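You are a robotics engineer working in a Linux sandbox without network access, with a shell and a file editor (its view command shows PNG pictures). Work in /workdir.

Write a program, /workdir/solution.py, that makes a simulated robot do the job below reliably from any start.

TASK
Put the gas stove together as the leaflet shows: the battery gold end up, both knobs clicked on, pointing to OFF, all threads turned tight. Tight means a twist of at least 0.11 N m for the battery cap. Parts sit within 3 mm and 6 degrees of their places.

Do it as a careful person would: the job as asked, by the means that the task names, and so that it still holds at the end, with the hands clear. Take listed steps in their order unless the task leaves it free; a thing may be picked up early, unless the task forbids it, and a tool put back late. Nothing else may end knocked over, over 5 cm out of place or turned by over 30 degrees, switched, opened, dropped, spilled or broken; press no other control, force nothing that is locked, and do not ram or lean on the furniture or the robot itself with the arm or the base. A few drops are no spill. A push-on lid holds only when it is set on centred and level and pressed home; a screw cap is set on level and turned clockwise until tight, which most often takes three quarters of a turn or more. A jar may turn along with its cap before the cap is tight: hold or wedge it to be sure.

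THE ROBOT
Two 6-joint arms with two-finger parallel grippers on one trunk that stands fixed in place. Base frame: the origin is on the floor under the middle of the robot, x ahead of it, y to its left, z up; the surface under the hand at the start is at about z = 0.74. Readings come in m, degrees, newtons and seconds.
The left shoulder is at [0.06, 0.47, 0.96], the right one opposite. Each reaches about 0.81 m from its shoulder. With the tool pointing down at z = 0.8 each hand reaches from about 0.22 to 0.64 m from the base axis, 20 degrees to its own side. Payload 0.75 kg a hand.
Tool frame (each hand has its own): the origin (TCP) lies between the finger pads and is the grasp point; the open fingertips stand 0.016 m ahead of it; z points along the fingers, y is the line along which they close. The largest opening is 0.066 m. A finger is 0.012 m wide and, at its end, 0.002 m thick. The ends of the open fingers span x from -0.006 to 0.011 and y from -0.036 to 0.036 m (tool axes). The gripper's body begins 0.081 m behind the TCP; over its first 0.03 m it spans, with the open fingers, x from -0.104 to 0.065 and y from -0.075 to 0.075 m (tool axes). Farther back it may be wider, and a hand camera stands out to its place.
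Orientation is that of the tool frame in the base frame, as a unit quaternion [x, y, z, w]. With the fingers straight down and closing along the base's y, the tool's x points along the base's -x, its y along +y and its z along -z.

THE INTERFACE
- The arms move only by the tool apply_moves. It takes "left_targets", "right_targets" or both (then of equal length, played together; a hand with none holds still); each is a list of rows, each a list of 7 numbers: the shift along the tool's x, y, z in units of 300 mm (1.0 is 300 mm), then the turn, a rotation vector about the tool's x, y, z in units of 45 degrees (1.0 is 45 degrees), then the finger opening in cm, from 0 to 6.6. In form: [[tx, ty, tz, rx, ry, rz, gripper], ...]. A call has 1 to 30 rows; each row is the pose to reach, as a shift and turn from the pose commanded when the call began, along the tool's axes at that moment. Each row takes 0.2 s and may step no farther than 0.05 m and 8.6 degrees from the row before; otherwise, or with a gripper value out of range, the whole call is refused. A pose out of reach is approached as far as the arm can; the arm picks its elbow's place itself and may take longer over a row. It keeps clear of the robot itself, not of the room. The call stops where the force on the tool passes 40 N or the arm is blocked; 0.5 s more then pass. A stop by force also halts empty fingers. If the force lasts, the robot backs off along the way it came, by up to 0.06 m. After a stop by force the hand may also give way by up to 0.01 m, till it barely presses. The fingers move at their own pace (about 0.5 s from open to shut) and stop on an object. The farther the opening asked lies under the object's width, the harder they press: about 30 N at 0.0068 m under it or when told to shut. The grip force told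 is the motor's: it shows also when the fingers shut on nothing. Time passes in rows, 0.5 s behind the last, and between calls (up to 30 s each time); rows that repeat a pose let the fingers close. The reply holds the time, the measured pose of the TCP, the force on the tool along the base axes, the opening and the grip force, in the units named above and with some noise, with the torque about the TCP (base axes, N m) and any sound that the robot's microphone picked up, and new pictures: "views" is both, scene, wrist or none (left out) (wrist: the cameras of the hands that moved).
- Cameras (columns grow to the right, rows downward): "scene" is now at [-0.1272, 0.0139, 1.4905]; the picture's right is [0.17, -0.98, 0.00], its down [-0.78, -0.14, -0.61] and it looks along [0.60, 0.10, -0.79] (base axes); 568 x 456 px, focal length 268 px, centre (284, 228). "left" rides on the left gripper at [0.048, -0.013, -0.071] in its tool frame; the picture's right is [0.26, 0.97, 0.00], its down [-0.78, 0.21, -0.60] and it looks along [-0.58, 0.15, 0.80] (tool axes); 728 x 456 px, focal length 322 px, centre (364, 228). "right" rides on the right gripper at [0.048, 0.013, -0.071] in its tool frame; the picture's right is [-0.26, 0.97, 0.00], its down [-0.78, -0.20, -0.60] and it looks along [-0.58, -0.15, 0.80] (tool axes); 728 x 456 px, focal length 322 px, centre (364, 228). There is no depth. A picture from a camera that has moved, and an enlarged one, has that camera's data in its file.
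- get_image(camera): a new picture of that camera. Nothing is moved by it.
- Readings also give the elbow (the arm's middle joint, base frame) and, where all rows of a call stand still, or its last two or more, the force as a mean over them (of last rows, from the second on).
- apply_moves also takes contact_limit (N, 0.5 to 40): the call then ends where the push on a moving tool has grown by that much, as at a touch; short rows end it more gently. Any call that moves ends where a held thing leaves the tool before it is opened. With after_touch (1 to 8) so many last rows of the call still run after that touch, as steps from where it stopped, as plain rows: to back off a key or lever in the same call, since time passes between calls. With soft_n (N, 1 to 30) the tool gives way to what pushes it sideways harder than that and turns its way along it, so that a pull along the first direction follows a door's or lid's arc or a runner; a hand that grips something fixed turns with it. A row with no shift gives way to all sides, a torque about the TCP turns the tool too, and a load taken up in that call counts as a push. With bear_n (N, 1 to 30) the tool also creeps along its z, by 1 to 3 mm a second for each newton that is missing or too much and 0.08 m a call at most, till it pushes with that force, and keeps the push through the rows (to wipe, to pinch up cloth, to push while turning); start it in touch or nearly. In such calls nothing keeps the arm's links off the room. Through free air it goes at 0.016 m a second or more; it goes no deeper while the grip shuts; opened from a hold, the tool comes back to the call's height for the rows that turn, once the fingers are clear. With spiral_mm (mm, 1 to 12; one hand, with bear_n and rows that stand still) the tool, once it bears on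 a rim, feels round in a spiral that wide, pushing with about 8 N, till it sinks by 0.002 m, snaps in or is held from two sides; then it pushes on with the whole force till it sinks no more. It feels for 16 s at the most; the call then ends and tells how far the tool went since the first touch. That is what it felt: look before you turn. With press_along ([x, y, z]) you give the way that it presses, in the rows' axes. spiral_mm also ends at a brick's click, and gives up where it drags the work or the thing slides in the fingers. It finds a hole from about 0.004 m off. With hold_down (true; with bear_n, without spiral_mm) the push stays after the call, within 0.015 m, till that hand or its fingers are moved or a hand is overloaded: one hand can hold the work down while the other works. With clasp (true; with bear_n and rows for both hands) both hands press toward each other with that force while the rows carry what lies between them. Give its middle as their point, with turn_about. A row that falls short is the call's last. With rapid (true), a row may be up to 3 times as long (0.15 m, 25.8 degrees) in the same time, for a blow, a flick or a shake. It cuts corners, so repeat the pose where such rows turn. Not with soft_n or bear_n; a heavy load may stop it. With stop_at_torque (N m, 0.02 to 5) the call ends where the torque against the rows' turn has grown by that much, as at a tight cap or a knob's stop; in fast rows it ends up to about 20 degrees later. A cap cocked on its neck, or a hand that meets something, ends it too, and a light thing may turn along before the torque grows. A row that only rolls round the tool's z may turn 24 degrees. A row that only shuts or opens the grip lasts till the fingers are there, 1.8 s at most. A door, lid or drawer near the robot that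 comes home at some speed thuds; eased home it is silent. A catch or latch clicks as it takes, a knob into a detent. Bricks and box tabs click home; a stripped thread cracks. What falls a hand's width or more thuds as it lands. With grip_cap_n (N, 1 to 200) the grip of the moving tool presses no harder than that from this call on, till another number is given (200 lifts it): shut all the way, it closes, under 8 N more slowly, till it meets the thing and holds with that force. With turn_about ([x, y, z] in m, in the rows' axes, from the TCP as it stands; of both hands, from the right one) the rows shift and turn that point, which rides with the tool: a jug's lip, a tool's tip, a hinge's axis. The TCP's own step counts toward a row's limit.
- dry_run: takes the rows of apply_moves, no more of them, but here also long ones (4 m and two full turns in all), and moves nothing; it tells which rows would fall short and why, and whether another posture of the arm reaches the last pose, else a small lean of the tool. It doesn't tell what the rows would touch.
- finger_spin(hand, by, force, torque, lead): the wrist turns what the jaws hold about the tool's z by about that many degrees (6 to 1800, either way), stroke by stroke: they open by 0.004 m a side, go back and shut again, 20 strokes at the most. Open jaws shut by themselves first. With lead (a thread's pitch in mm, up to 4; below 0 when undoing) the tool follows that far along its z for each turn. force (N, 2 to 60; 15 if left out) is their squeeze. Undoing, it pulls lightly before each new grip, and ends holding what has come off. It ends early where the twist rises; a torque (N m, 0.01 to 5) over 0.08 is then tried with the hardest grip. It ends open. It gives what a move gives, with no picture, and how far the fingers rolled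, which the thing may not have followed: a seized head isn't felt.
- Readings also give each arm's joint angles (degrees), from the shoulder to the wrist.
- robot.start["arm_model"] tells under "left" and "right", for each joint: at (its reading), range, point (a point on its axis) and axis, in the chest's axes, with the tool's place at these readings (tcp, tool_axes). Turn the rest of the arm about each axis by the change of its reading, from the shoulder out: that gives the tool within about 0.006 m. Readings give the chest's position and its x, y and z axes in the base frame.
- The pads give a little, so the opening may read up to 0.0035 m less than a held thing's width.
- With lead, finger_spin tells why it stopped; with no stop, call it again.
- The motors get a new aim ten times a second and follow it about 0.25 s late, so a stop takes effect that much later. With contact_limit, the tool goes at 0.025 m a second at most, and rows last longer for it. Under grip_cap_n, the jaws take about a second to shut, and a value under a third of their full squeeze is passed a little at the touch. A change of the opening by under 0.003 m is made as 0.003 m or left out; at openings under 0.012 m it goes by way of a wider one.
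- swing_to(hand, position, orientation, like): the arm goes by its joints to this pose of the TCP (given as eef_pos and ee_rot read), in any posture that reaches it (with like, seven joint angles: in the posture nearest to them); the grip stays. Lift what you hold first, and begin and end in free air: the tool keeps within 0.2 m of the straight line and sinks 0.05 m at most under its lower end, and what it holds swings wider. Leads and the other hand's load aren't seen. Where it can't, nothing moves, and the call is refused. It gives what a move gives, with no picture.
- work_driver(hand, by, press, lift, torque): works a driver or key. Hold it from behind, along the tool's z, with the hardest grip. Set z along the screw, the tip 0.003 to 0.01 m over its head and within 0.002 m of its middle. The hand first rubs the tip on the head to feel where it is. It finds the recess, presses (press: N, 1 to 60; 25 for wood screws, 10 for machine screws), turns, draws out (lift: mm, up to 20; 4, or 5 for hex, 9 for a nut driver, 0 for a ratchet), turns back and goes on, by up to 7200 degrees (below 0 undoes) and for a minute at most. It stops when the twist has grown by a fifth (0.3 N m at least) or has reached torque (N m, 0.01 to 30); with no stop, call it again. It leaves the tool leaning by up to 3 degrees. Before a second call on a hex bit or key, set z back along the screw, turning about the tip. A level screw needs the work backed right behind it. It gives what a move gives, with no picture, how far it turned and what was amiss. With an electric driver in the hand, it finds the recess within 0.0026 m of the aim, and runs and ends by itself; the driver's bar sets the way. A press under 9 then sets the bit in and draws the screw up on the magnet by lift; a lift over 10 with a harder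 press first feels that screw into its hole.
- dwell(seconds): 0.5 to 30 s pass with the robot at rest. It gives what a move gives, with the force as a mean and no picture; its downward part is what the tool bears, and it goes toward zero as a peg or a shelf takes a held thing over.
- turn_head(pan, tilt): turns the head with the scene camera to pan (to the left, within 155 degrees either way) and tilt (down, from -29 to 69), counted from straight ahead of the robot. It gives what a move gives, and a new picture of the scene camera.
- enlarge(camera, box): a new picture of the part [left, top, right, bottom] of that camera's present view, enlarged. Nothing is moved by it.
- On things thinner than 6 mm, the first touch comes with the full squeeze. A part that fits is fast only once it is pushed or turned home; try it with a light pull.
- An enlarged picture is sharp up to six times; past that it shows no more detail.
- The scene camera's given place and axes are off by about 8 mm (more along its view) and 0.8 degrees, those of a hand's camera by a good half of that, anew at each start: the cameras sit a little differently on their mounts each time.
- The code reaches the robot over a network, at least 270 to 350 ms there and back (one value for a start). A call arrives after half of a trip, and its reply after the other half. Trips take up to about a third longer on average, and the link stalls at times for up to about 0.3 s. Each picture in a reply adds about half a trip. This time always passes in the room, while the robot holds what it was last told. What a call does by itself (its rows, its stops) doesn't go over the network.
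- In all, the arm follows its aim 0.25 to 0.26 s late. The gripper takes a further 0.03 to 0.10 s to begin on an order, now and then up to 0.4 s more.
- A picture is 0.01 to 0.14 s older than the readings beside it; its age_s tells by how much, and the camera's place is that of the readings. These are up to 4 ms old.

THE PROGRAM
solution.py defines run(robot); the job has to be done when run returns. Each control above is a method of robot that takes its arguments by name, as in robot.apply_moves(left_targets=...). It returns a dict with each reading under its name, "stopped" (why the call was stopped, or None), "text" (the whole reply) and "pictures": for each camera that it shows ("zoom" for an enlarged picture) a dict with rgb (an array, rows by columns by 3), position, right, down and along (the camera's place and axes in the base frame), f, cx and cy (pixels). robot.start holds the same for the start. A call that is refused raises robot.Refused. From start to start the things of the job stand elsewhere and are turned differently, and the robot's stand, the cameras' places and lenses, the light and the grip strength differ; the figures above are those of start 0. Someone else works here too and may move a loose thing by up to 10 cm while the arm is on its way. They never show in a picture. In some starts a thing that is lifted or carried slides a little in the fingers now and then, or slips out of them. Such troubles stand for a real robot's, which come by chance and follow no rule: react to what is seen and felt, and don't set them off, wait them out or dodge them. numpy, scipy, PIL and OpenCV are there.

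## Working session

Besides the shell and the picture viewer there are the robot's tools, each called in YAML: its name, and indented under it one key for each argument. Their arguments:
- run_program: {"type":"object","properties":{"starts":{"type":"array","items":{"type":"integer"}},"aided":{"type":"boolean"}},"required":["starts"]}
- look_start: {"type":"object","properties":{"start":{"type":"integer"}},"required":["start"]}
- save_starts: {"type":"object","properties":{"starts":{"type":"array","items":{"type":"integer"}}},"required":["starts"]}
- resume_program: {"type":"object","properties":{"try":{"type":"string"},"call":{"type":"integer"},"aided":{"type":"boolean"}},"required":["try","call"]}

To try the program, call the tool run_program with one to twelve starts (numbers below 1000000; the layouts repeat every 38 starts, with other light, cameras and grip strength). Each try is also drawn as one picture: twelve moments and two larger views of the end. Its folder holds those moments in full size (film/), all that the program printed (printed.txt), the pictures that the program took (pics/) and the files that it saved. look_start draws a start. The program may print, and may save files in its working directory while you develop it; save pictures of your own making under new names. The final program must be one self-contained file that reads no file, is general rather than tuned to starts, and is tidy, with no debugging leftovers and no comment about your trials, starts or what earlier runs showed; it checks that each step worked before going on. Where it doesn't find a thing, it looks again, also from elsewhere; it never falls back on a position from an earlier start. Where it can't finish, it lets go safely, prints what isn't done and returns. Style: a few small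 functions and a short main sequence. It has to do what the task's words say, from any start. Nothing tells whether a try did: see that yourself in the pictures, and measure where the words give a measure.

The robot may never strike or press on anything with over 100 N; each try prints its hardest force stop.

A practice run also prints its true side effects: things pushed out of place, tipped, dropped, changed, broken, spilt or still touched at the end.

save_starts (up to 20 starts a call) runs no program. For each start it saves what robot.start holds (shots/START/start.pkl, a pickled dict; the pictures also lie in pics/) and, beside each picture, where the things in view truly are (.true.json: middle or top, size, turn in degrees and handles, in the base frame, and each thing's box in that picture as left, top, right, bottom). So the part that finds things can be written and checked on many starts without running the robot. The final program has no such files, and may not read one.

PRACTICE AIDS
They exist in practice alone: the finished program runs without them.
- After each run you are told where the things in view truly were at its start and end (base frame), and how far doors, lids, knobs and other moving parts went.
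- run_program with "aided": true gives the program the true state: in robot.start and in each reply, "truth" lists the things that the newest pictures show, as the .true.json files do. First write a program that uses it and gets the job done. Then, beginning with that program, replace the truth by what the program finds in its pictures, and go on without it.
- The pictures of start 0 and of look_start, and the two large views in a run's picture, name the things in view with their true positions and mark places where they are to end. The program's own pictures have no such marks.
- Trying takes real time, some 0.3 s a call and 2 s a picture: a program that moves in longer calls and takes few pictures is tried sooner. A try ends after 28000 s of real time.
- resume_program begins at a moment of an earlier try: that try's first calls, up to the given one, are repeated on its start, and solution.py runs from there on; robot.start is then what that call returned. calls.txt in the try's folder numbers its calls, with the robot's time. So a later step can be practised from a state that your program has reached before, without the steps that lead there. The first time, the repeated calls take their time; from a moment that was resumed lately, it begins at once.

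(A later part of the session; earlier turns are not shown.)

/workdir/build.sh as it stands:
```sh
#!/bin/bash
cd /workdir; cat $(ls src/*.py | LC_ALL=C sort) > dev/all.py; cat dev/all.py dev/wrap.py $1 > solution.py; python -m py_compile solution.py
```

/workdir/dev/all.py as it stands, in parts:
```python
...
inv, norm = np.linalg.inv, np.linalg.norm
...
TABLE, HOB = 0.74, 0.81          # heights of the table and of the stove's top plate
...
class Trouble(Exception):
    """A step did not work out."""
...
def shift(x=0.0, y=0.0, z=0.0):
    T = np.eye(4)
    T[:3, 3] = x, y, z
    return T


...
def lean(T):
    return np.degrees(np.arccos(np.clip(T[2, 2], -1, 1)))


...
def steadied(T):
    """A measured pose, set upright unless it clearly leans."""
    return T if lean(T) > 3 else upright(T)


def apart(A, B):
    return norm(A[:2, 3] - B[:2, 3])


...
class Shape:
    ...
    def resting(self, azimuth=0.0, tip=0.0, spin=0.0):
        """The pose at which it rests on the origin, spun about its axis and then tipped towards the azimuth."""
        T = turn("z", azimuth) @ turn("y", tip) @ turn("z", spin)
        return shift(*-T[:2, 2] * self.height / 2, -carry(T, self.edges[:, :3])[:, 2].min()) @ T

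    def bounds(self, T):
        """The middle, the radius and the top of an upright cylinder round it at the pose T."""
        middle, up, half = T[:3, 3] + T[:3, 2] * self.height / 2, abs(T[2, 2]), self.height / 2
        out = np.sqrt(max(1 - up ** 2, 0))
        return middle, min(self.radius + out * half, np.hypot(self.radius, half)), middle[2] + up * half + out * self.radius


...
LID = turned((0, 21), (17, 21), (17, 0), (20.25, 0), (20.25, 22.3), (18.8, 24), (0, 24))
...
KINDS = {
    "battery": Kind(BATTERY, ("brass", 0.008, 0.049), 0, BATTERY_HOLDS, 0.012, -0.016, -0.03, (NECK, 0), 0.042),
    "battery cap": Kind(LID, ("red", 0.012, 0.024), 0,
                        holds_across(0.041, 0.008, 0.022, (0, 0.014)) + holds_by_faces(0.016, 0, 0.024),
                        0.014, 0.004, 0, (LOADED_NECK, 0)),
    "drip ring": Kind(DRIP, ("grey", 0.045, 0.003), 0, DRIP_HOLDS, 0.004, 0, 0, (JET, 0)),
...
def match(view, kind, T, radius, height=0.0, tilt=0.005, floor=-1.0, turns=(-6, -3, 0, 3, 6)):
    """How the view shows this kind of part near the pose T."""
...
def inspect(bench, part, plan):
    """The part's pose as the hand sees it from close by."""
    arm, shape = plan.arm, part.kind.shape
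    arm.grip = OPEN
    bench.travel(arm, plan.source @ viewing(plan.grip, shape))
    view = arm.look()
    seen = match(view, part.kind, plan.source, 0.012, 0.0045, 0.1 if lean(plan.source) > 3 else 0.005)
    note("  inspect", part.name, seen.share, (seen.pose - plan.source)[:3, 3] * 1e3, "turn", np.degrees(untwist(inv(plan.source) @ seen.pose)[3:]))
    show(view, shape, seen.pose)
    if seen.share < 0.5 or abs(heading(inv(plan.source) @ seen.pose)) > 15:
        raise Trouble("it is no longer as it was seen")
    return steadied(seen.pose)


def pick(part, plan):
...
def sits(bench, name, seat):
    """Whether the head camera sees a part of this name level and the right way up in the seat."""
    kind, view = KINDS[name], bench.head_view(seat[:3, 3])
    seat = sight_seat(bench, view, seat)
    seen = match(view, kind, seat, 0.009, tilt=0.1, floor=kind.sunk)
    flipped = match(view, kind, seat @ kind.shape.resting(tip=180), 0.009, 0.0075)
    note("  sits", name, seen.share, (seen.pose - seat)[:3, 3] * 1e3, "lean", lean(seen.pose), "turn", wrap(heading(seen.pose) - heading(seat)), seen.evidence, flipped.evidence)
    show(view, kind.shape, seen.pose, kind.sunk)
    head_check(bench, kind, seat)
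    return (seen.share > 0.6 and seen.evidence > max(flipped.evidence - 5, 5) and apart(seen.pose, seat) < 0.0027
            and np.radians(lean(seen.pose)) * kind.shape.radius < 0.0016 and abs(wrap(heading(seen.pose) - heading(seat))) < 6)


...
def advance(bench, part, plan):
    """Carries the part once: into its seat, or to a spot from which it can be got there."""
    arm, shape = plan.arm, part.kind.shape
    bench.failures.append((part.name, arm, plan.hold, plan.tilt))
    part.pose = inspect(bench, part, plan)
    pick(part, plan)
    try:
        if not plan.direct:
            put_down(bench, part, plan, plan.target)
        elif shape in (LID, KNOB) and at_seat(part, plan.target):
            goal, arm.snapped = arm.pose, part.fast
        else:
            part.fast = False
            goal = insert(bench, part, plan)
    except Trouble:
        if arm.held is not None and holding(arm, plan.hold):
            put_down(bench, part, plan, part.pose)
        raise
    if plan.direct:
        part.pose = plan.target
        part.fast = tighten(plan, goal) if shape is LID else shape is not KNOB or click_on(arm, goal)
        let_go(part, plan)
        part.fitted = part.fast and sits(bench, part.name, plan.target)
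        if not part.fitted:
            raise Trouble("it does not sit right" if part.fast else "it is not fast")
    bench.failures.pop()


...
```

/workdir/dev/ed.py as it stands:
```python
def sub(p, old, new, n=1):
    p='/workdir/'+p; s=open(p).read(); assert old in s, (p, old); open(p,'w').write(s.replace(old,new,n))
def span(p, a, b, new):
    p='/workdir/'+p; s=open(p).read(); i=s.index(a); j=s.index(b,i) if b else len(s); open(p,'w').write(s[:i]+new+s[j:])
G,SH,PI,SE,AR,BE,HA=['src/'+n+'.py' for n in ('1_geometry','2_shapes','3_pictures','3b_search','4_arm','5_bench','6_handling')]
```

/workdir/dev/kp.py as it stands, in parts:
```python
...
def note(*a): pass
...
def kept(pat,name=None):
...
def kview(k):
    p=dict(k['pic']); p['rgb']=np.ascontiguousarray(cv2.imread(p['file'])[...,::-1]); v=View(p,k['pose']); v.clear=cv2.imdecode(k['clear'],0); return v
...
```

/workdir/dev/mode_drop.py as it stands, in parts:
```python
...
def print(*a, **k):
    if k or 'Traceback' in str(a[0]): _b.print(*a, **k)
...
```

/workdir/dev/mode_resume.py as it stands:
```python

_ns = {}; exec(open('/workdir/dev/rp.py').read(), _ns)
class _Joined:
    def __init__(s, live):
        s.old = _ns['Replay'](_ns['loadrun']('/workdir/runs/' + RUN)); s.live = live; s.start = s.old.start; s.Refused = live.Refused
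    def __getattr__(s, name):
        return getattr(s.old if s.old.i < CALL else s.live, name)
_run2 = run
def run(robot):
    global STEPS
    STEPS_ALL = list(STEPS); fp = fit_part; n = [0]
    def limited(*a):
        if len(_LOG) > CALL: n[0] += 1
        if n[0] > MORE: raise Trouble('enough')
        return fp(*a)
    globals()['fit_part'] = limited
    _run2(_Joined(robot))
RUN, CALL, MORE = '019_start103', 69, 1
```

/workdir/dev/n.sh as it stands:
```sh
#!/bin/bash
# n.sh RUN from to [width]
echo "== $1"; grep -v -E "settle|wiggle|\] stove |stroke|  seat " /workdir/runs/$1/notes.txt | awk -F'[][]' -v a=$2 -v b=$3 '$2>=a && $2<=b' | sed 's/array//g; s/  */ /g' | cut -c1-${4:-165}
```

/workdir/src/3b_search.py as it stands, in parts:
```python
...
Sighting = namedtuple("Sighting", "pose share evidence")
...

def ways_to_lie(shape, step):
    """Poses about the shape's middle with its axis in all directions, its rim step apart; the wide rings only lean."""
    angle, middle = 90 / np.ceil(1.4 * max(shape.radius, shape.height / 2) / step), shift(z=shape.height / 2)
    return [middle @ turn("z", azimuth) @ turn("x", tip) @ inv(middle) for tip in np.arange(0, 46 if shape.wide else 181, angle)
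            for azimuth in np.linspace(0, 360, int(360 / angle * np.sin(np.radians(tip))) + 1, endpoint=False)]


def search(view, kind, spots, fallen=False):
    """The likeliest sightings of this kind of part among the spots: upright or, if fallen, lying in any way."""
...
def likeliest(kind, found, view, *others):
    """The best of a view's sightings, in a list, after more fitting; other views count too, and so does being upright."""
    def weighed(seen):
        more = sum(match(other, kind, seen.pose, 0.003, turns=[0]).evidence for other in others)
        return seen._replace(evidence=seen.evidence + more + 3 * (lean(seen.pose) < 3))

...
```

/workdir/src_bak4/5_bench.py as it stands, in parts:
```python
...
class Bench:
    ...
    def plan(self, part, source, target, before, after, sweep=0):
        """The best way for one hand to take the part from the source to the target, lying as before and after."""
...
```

```bash
cd /workdir && grep -h -A2 "sits battery cap" runs/016_start92/notes.txt runs/016_start93/notes.txt | cut -c1-170; python - <<'E'
import glob,re,numpy as np
a=[]
for f in sorted(glob.glob('/workdir/runs/0[12]*/notes.txt')):
    if int(f[14:17])<16: continue
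    for l in open(f):
        m=re.match(r'\[(\d+)\]\s+sits (battery cap) ([\d.]+) \[(.*)\] lean (\S+) turn (\S+) (\S+) (\S+)$',l)
        if m: a.append((round(float(m[7])-float(m[8]),1),f[14:17]))
print(sorted(a))
E
grep -h "sits small burner" runs/024_start148/notes.txt | cut -c1-170
```

```text
[210]   sits battery cap 1.0 [0.56 0.02 0.04] lean 4.61 turn -0.0 16.55 20.93
[210]   TRUE [-0.06 -0.06 -0.01] 0 164.0
[210] TROUBLE battery cap it does not sit right
--
[244]   sits battery cap 1.0 [ 0.55 -0.01  0.04] lean 4.61 turn -0.0001 18.93 21.05
[244]   TRUE [-0.05 -0.09 -0.01] 0 164.0
[244] TROUBLE battery cap it does not sit right
--
[288]   sits battery cap 0.97 [-0.56  2.52  0.  ] lean 0.11 turn -0.0 18.49 21.28
[288]   TRUE [-1.45  1.88  0.57] 0 165.0
[289] plan drip ring left direct 0.5 (0, 0, -0.0645) 10 [432.26 486.87 739.97] 0 [540.42 129.92 810.  ] 0
--
[245]   sits battery cap 1.0 [ 0.18 -0.29  0.  ] lean 0.29 turn -0.0 19.58 22.69
[245]   TRUE [-0.1  -0.3  -0.03] 0 -155.0
[246] plan drip ring left direct 0.9 (0, 0, -0.0645) 10 [481.4  351.27 739.99] 0 [590.09 138.15 810.  ] 0
[(-4.4, '016'), (-3.1, '016'), (-2.8, '016'), (-2.1, '016'), (-0.1, '018'), (0.7, '016'), (2.4, '016'), (7.0, '024'), (7.2, '017'), (8.3, '020'), (9.1, '020'), (9.2, '024'), (9.4, '018'), (9.4, '019'), (9.7, '018'), (10.2, '023'), (10.5, '017'), (11.0, '023'), (11.6, '018'), (11.7, '024'), (12.0, '020'), (12.0, '020'), (12.1, '020'), (12.2, '019'), (12.2, '024'), (12.9, '023'), (13.0, '019'), (13.3, '017'), (13.3, '024'), (13.4, '024'), (14.1, '020'), (14.2, '020'), (14.3, '018'), (14.4, '017'), (14.4, '024'), (14.5, '019'), (14.8, '019'), (15.0, '023'), (15.1, '024'), (15.2, '022'), (15.2, '023'), (15.3, '017'), (15.4, '019'), (15.7, '023'), (15.8, '019'), (16.0, '018'), (16.0, '020'),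 (16.2, '017'), (17.4, '023')]
[678]   sits small burner cap 0.99 [ 5.63  3.31 -0.01] lean 1.67 turn -0.0 12.36 22.92
[691]   sits small burner cap 0.99 [ 5.64  3.31 -0.01] lean 1.7 turn -0.0 12.9 24.25
[718]   sits small burner cap 0.95 [ 2.07  0.58 -0.01] lean 1.28 turn -0.0001 6.95 21.46
[731]   sits small burner cap 0.91 [2.22 0.61 0.  ] lean 0.94 turn -0.0 7.74 24.98
[756]   sits small burner cap 1.0 [ 4.12 -1.    0.01] lean 2.1 turn -0.0001 9.27 28.73
[769]   sits small burner cap 1.0 [ 4.16 -0.87  0.02] lean 2.21 turn -0.0 8.74 27.12
[793]   sits small burner cap 0.8 [ 1.33 -0.4   0.02] lean 3.61 turn -0.0001 9.22 19.98
[806]   sits small burner cap 0.85 [ 1.31 -0.36  0.02] lean 3.45 turn -0.0 8.02 19.66
[830]   sits small burner cap 0.96 [ 2.9  -0.2   0.01] lean 2.18 turn 0.0 11.0 27.49
[843]   sits small burner cap 0.96 [ 2.86 -0.18  0.01] lean 2.14 turn 0.0 10.96 27.91
[911]   sits small burner cap 0.95 [4.08 0.03 0.01] lean 1.94 turn 0.0 9.34 21.4
[925]   sits small burner cap 0.96 [3.99 0.12 0.02] lean 2.2 turn 0.0 7.55 20.33
[952]   sits small burner cap 0.97 [ 2.05 -1.22 -0.01] lean 1.36 turn -0.0001 7.86 23.17
[965]   sits small burner cap 0.86 [ 2.01 -1.08  0.01] lean 2.62 turn 0.0 7.76 26.24
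[989]   sits small burner cap 0.99 [ 3.9  -0.95 -0.  ] lean 1.69 turn -0.0001 10.1 21.03
[1002]   sits small burner cap 0.96 [ 3.82 -0.68  0.02] lean 2.22 turn 0.0 9.89 20.48
[1028]   sits small burner cap 0.91 [ 2.89  0.35 -0.  ] lean 1.1 turn 0.0 6.76 17.61
[1041]   sits small burner cap 0.82 [2.37 0.48 0.02] lean 2.42 turn 0.0 6.46 20.01
[1068]   sits small burner cap 0.96 [-0.27 -0.34  0.01] lean 1.77 turn -0.0 12.85 14.57
```

```bash
cd /workdir && export OMP_NUM_THREADS=1 && python - <<'E'
exec(open('/workdir/dev/ed.py').read())
sub(SE,'''def ways_to_lie(''','''def overturned(view, kind, T):
    """How the view shows this kind of part near the pose T, but the other way up."""
    return match(view, kind, T @ kind.shape.resting(tip=180), 0.009, 0.0075)


def ways_to_lie(''')
span(SE,'    def weighed(seen):',None,'''    def weighed(sightings):
        return [seen._replace(evidence=seen.evidence + 3 * (lean(seen.pose) < 3)
                              + sum(match(other, kind, seen.pose, 0.003, turns=[0]).evidence for other in others))
                for seen in sightings if seen.share > 0.3]

    found = weighed(found)
    for _ in range(2):
        found += weighed(match(view, kind, seen.pose, 0.0045, 0.009, 0.15) for seen in sorted(found, key=evidence)[-3:])
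    found += weighed(overturned(view, kind, seen.pose) for seen in sorted(found, key=evidence)[-1:])
    return sorted(found, key=evidence)[-1:]


''')
sub(HA,'''        raise Trouble("it is no longer as it was seen")
    return steadied(seen.pose)''','''        raise Trouble("it is no longer as it was seen")
    flipped = overturned(view, part.kind, seen.pose)
    note("  flipped", flipped.share, seen.evidence, flipped.evidence)
    return steadied((flipped if flipped.share > 0.6 and flipped.evidence > seen.evidence + 2 else seen).pose)''')
sub(HA,'''    part.pose = inspect(bench, part, plan)
''','''    part.pose = inspect(bench, part, plan)
    if lean(inv(plan.source) @ part.pose) > 90:         # it lies the other way up, which needs a new plan
        return
''')
sub(HA,'''    flipped = match(view, kind, seat @ kind.shape.resting(tip=180), 0.009, 0.0075)
''','''    flipped = overturned(view, kind, seat)
''')
sub(HA,'seen.evidence > max(flipped.evidence - 5, 5) and','seen.evidence > max(flipped.evidence * (kind.shape is not LID), 5) and')
E
tail -5 src/3b_search.py | cat -A | tail -4; ./build.sh
cat > dev/twintest.py <<'E'
exec(open('/workdir/dev/kp.py').read())
import sys
np.set_printoptions(suppress=True,linewidth=200,precision=1)
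K=[k for k in kept('01[678]*') if k['true'] is not None and not KINDS[k['name']].shape.wide]
part=int(sys.argv[1]); 
ov=overturned
for k in K[part::2]:
    v=kview(k); kind=KINDS[k['name']]; sp=k['spots'].astype(float); g=sp[np.isclose(sp[:,2],TABLE,atol=.003)|np.isclose(sp[:,2],HOB,atol=.003)]
    t=k['true']; 
    g=np.unique(np.c_[sp[:,:2],np.where(sp[:,2]>.795,HOB,TABLE)].round(5),axis=0)
    close=search(v,kind,sp,fallen=True)+search(v,kind,g)
    if apart(shift(*t['centre']),k['seat'])<.035: close.append(match(v,kind,k['seat'],0.006,0.003,0.1,kind.sunk,np.arange(24)*kind.period/24))
    overturned=lambda *a: Sighting(a[2],0,0); a=likeliest(kind,close,v)
    overturned=ov; b=likeliest(kind,close,v)
    f=lambda r: 'none' if not r else 'd%.0f l%d s%.2f e%d'%(norm(kind.shape.bounds(r[0].pose)[0]-t['centre'])*1e3,lean(r[0].pose),r[0].share,r[0].evidence)
    if f(a)!=f(b) or t['tilt']>150: print(k['run'],k['call'],k['name'],'tilt',t['tilt'],'|',f(a),'|',f(b),flush=True)
print('n',len(K))
E
(timeout 560 python dev/twintest.py 0 > dev/t0.txt 2>&1 &  timeout 560 python dev/twintest.py 1 > dev/t1.txt 2>&1; wait); cat dev/t0.txt dev/t1.txt
```

```text
    found += weighed(overturned(view, kind, seen.pose) for seen in sorted(found, key=evidence)[-1:])$
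    return sorted(found, key=evidence)[-1:]$
$
$
017_start11 557 large burner cap tilt 180 | d3 l178 s1.00 e25 | d3 l178 s1.00 e25
018_start15 722 small burner cap tilt 180 | d5 l178 s0.97 e35 | d5 l178 s0.97 e35
n 230
017_start11 477 small flame ring tilt 180 | d3 l178 s0.97 e63 | d3 l178 s0.97 e63
017_start13 110 battery cap tilt 155 | d6 l155 s0.93 e35 | d6 l155 s0.93 e35
017_start13 659 small burner cap tilt 180 | d10 l1 s0.94 e21 | d9 l178 s0.97 e28
018_start11 376 large base tilt 158 | d4 l159 s0.77 e29 | d4 l159 s0.77 e29
n 230
```

```bash
cd /workdir && ls runs | tail -22; sed -n 612,618p runs/024_start148/calls.txt | cut -c1-140; head -3 runs/021*/calls.txt | cut -c1-140; grep -n "\[69\]\|\[68\]\|\[70\]" runs/019_start103/notes.txt | cut -c1-150
```

```text
020_start107
020_start108
020_start109
020_start110
021_start103
022_start103
023_start111
023_start112
023_start113
023_start114
023_start115
023_start116
023_start117
023_start118
024_start120
024_start130
024_start132
024_start139
024_start145
024_start146
024_start148
024_start152
612 1086.5 s apply_moves
613 1087.6 s apply_moves
614 1089.7 s apply_moves
615 1092.3 s apply_moves
616 1094.0 s apply_moves
617 1096.1 s apply_moves
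618 1097.6 s apply_moves
1 0.9 s swing_to
2 1.9 s swing_to
3 5.0 s apply_moves
45:[68]   gripped 0.0252 [ 1.65  0.44 -1.2 ]
46:[69] STOPPED stopped in row 14 (left hand): the held thing left the tool; the commanded pose is now the measured one
47:[69] TROUBLE battery stopped in row 14 (left hand): the held thing left the tool; the commanded pose is now the measured one
```

```bash
cd /workdir && sed -i "s/^RUN, CALL, MORE = .*/RUN, CALL, MORE = '024_start148', 615, 0/" dev/mode_resume.py && ./build.sh dev/mode_resume.py && tail -1 solution.py
```

```text
RUN, CALL, MORE = '024_start148', 615, 0
```

resume_program:
  try: "024_start148"
  call: 615

```text
start 148: the program ran to its end; ended at 1280 s after 76 calls; force stops 0; side effects: none; picture: runs/025_start148/film.png
truly, at the start (base frame, m): drip ring middle [0.401, -0.388, 0.748], turned -90.0 degrees; large burner base middle [0.281, -0.299, 0.752], turned -96.0 degrees; large flame ring middle [0.364, -0.521, 0.749], turned 119.0 degrees; large burner cap middle [0.254, -0.225, 0.748], turned -13.0 degrees; pan support middle [0.603, -0.389, 0.772], turned -78.0 degrees; drip ring middle [0.428, 0.385, 0.748], turned -82.0 degrees; small burner base middle [0.387, 0.528, 0.752], turned 14.0 degrees; small flame ring middle [0.254, 0.384, 0.749], turned 27.0 degrees; small burner cap middle [0.251, 0.276, 0.748], turned -53.0 degrees; pan support middle [0.61, 0.505, 0.772], turned 2.0 degrees; igniter battery middle [0.251, -0.129, 0.765], turned 75.0 degrees; stove knob middle [0.241, -0.051, 0.754], turned -8.0 degrees; stove knob middle [0.247, 0.15, 0.754], turned -22.0 degrees; battery cap middle [0.268, 0.03, 0.752], turned 108.0 degrees; gas stove middle [0.465, -0.011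, 0.785], turned -90.0 degrees
truly, at the end (base frame, m): drip ring middle [0.49, -0.134, 0.818], turned -69.0 degrees; large burner base middle [0.491, 0.135, 0.826], turned -139.0 degrees; large flame ring middle [0.492, 0.134, 0.84], turned -98.0 degrees; large burner cap middle [0.491, 0.134, 0.85], turned -95.0 degrees; pan support middle [0.603, -0.389, 0.772], turned -78.0 degrees; drip ring middle [0.491, 0.134, 0.818], turned -108.0 degrees; small burner base middle [0.49, -0.136, 0.826], turned -115.0 degrees; small flame ring middle [0.49, -0.136, 0.84], turned 95.0 degrees; small burner cap middle [0.49, -0.135, 0.85], turned -24.0 degrees; pan support middle [0.61, 0.505, 0.772], turned 2.0 degrees; stove knob middle [0.241, -0.051, 0.754], turned -8.0 degrees; stove knob middle [0.247, 0.15, 0.754], turned -22.0 degrees; battery cap middle [0.535, 0.0, 0.822], turned 7.0 degrees
battery: stopped in row 5 (left hand): the held thing left the tool; the commanded pose is now the measured one
small base: it does not go in
small burner cap: stopped in row 5 (left hand): the held thing left the tool; the commanded pose is now the measured one
small burner cap: it is no longer as it was seen
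Stopped, as enough. Not done: pan support, pan support, knob, knob
```

```bash
cd /workdir && ./build.sh && dev/n.sh 025_start148 614 800 190
```

```text
== 025_start148
[614] gripped 0.0333 [-0.98 -1.05 -0.84]
[615] STOPPED stopped in row 5 (left hand): the held thing left the tool; the commanded pose is now the measured one
[615] TROUBLE small burner cap stopped in row 5 (left hand): the held thing left the tool; the commanded pose is now the measured one
[623] leads [(([201.6 , 291.58, 760.5 ]), 53, 0.71, 1)]
[625] trace small burner cap [201.6 291.58 760.5 ] [(([210.28, 298.14, 746.4 ]), 20, 0.9, 16)]
[627] trace small burner cap [248.89 276.98 749.33] [(([210.37, 298.15, 745.64]), 175, 0.97, 32)]
[627] at [210.37 298.15 745.64] 175.35
[627] plan small burner cap left relay 15.4 (0, 0, 0) 150 [210.03 298.71 753.61] 175 [366.31 174.29 827.09] 90
[631] inspect small burner cap 0.84 [-0.48 -0.18 2.48] turn [-2.97 -0.03 0. ]
[631] flipped 0.89 18.34 3.06
[639] gripped 0.0333 [ 0.72 -0.72 -0.48]
[642] held 1.0 [-0.02 -0.21 -0.27] [-0.6 -0.17 -0. ]
[645] put [ 1.09 -0.8 0.44] [-0.4 0.8 5.3]
[649] plan small burner cap left direct 4.4 (0, 0, 0) 60 [366.31 174.29 827.09] 90 [ 487. -135.04 842. ] 0
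[651] inspect small burner cap 0.21 [-10.58 -5.64 0.33] turn [-0.63 -2.71 0. ]
[651] TROUBLE small burner cap it is no longer as it was seen
[659] leads [(([351.38, 162.07, 818.32]), 1, 1.0, 29)]
[661] trace small burner cap [351.38 162.07 818.32] [(([351.81, 162.89, 819.15]), 1, 0.97, 48)]
[663] trace small burner cap [371.96 179.95 827.09] [(([351.74, 162.93, 819.11]), 1, 0.94, 51)]
[663] at [351.78 162.77 819.11] 0.0
[663] plan small burner cap right direct 2.6 (0, 0, 0) 38 [351.78 162.77 811.11] 0 [ 487. -135.04 842. ] 0
[666] inspect small burner cap 0.89 [ 0.62 0.3 -0.47] turn [ 0.01 -0.01 0. ]
[666] flipped 0.74 18.17 -2.24
[673] gripped 0.0333 [0.31 0.65 0.48]
[675] held 0.67 [ 0.26 -0.37 -0.67] [ 0.07 -0.07 -0. ]
[675] onto 0.83 [ 0.06 -1.19 0.24]
[680] down [ 0.86 0.32 -0.6 ] [-0.6 -0.5 3. ]
[681] centred [ 0.11 -0.27 0.01] [-2.1 -2. -1.6]
[687] sits small burner cap 0.88 [ 0.54 0.15 -0.01] lean 0.85 turn 0.0 15.92 9.74
```

```bash
cd /workdir && cp -r src src_bak8 && cat > dev/final.py <<'E'
import ast,sys
src=open('/workdir/dev/all.py').read(); lines=src.split('\n'); tree=ast.parse(src); drop=set()
for n in ast.walk(tree):
    if isinstance(n,ast.Expr) and isinstance(n.value,ast.Call) and getattr(n.value.func,'id','') in ('note','show','keep','head_check'):
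        drop|=set(range(n.lineno-1,n.end_lineno))
out='\n'.join(l for i,l in enumerate(lines) if i not in drop).rstrip('\n')+'\n'
open('/workdir/dev/final_solution.py','w').write(out)
tree=ast.parse(out)
import builtins
top={t.id for n in tree.body for t in ast.walk(n) if isinstance(n,ast.Assign) and isinstance(t,ast.Name) and isinstance(t.ctx,ast.Store)}|{n.name for n in tree.body if isinstance(n,(ast.FunctionDef,ast.ClassDef))}|{(a.asname or a.name) for n in tree.body if isinstance(n,(ast.Import,ast.ImportFrom)) for a in n.names}
loads={n.id for n in ast.walk(tree) if isinstance(n,ast.Name) and isinstance(n.ctx,ast.Load)}
print('unused top:',top-loads)
attrs={n.attr for n in ast.walk(tree) if isinstance(n,ast.Attribute) and isinstance(n.ctx,ast.Load)}
print('unused methods:',[f.name for c in tree.body if isinstance(c,ast.ClassDef) for f in c.body if isinstance(f,ast.FunctionDef) and f.name not in attrs and f.name!='__init__'])
print('unused attrs:',{n.attr for n in ast.walk(tree) if isinstance(n,ast.Attribute) and isinstance(n.ctx,ast.Store)}-attrs)
funcs=[f for n in tree.body for f in ([n] if isinstance(n,ast.FunctionDef) else n.body if isinstance(n,ast.ClassDef) else []) if isinstance(f,ast.FunctionDef)]
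for f in funcs:
    st={n.id for n in ast.walk(f) if isinstance(n,ast.Name) and isinstance(n.ctx,ast.Store)}|{a.arg for a in ast.walk(f) if isinstance(a,ast.arg)}|{n.name for n in ast.walk(f) if isinstance(n,(ast.FunctionDef,ast.ExceptHandler)) and n is not f and n.name}
    ld={n.id for n in ast.walk(f) if isinstance(n,ast.Name) and isinstance(n.ctx,ast.Load)}
    if st-ld-{'_','self'}: print(f.name,'unused',st-ld-{'_','self'})
    if ld-st-top-set(dir(builtins)): print(f.name,'UNDEFINED',ld-st-top-set(dir(builtins)))
print(len(out.split('\n')),'lines; longest',sorted(((len(l),i+1) for i,l in enumerate(out.split('\n'))),reverse=True)[:12], 'over120:',sum(len(l)>120 for l in out.split('\n')))
E
python dev/final.py; grep -n -i -E "note|debug|truth|start[0-9]|trial|open\(" dev/final_solution.py | cut -c1-160; grep -n -B3 "^# -----" dev/final_solution.py | cut -c1-60 | head -50
```

```text
unused top: {'run'}
unused methods: []
unused attrs: set()
locate_leaflet unused {'eye'}
sight_fingers unused {'eye'}
overlook unused {'eye'}
1440 lines; longest [(143, 667), (139, 675), (138, 1133), (137, 1052), (137, 1046), (135, 1331), (135, 941), (134, 298), (133, 1088), (133, 944), (131, 1001), (131, 359)] over120: 49
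1170:    """Closes the fingers on the part and notes how it lies in them."""
21-    """A step did not work out."""
22-
23-
24:# -------------------------------------------------------
--
98-    return np.array(list(itertools.product(*axes)), float
99-
100-
101:# ------------------------------------------------------
--
162-    return T
163-
164-
165:# ------------------------------------------------------
--
381-    return np.vstack([HAND_BODY] + [finger(width, side, 
382-
383-
384:# ------------------------------------------------------
--
595-    return View(joined, pose)
596-
597-
598:# ------------------------------------------------------
--
696-    return sorted(found, key=evidence)[-1:]
697-
698-
699:# ------------------------------------------------------
--
838-    return unpack(least_squares(misfit, start, x_scale=s
839-
840-
841:# ------------------------------------------------------
--
1147-            arm.anchor()
1148-
1149-
1150:# -----------------------------------------------------
```

```bash
cd /workdir && cp dev/final_solution.py solution.py && python -m py_compile solution.py && md5sum solution.py
```

```text
ff35e062da3d53a27b68bf490c58ab7a  solution.py
```

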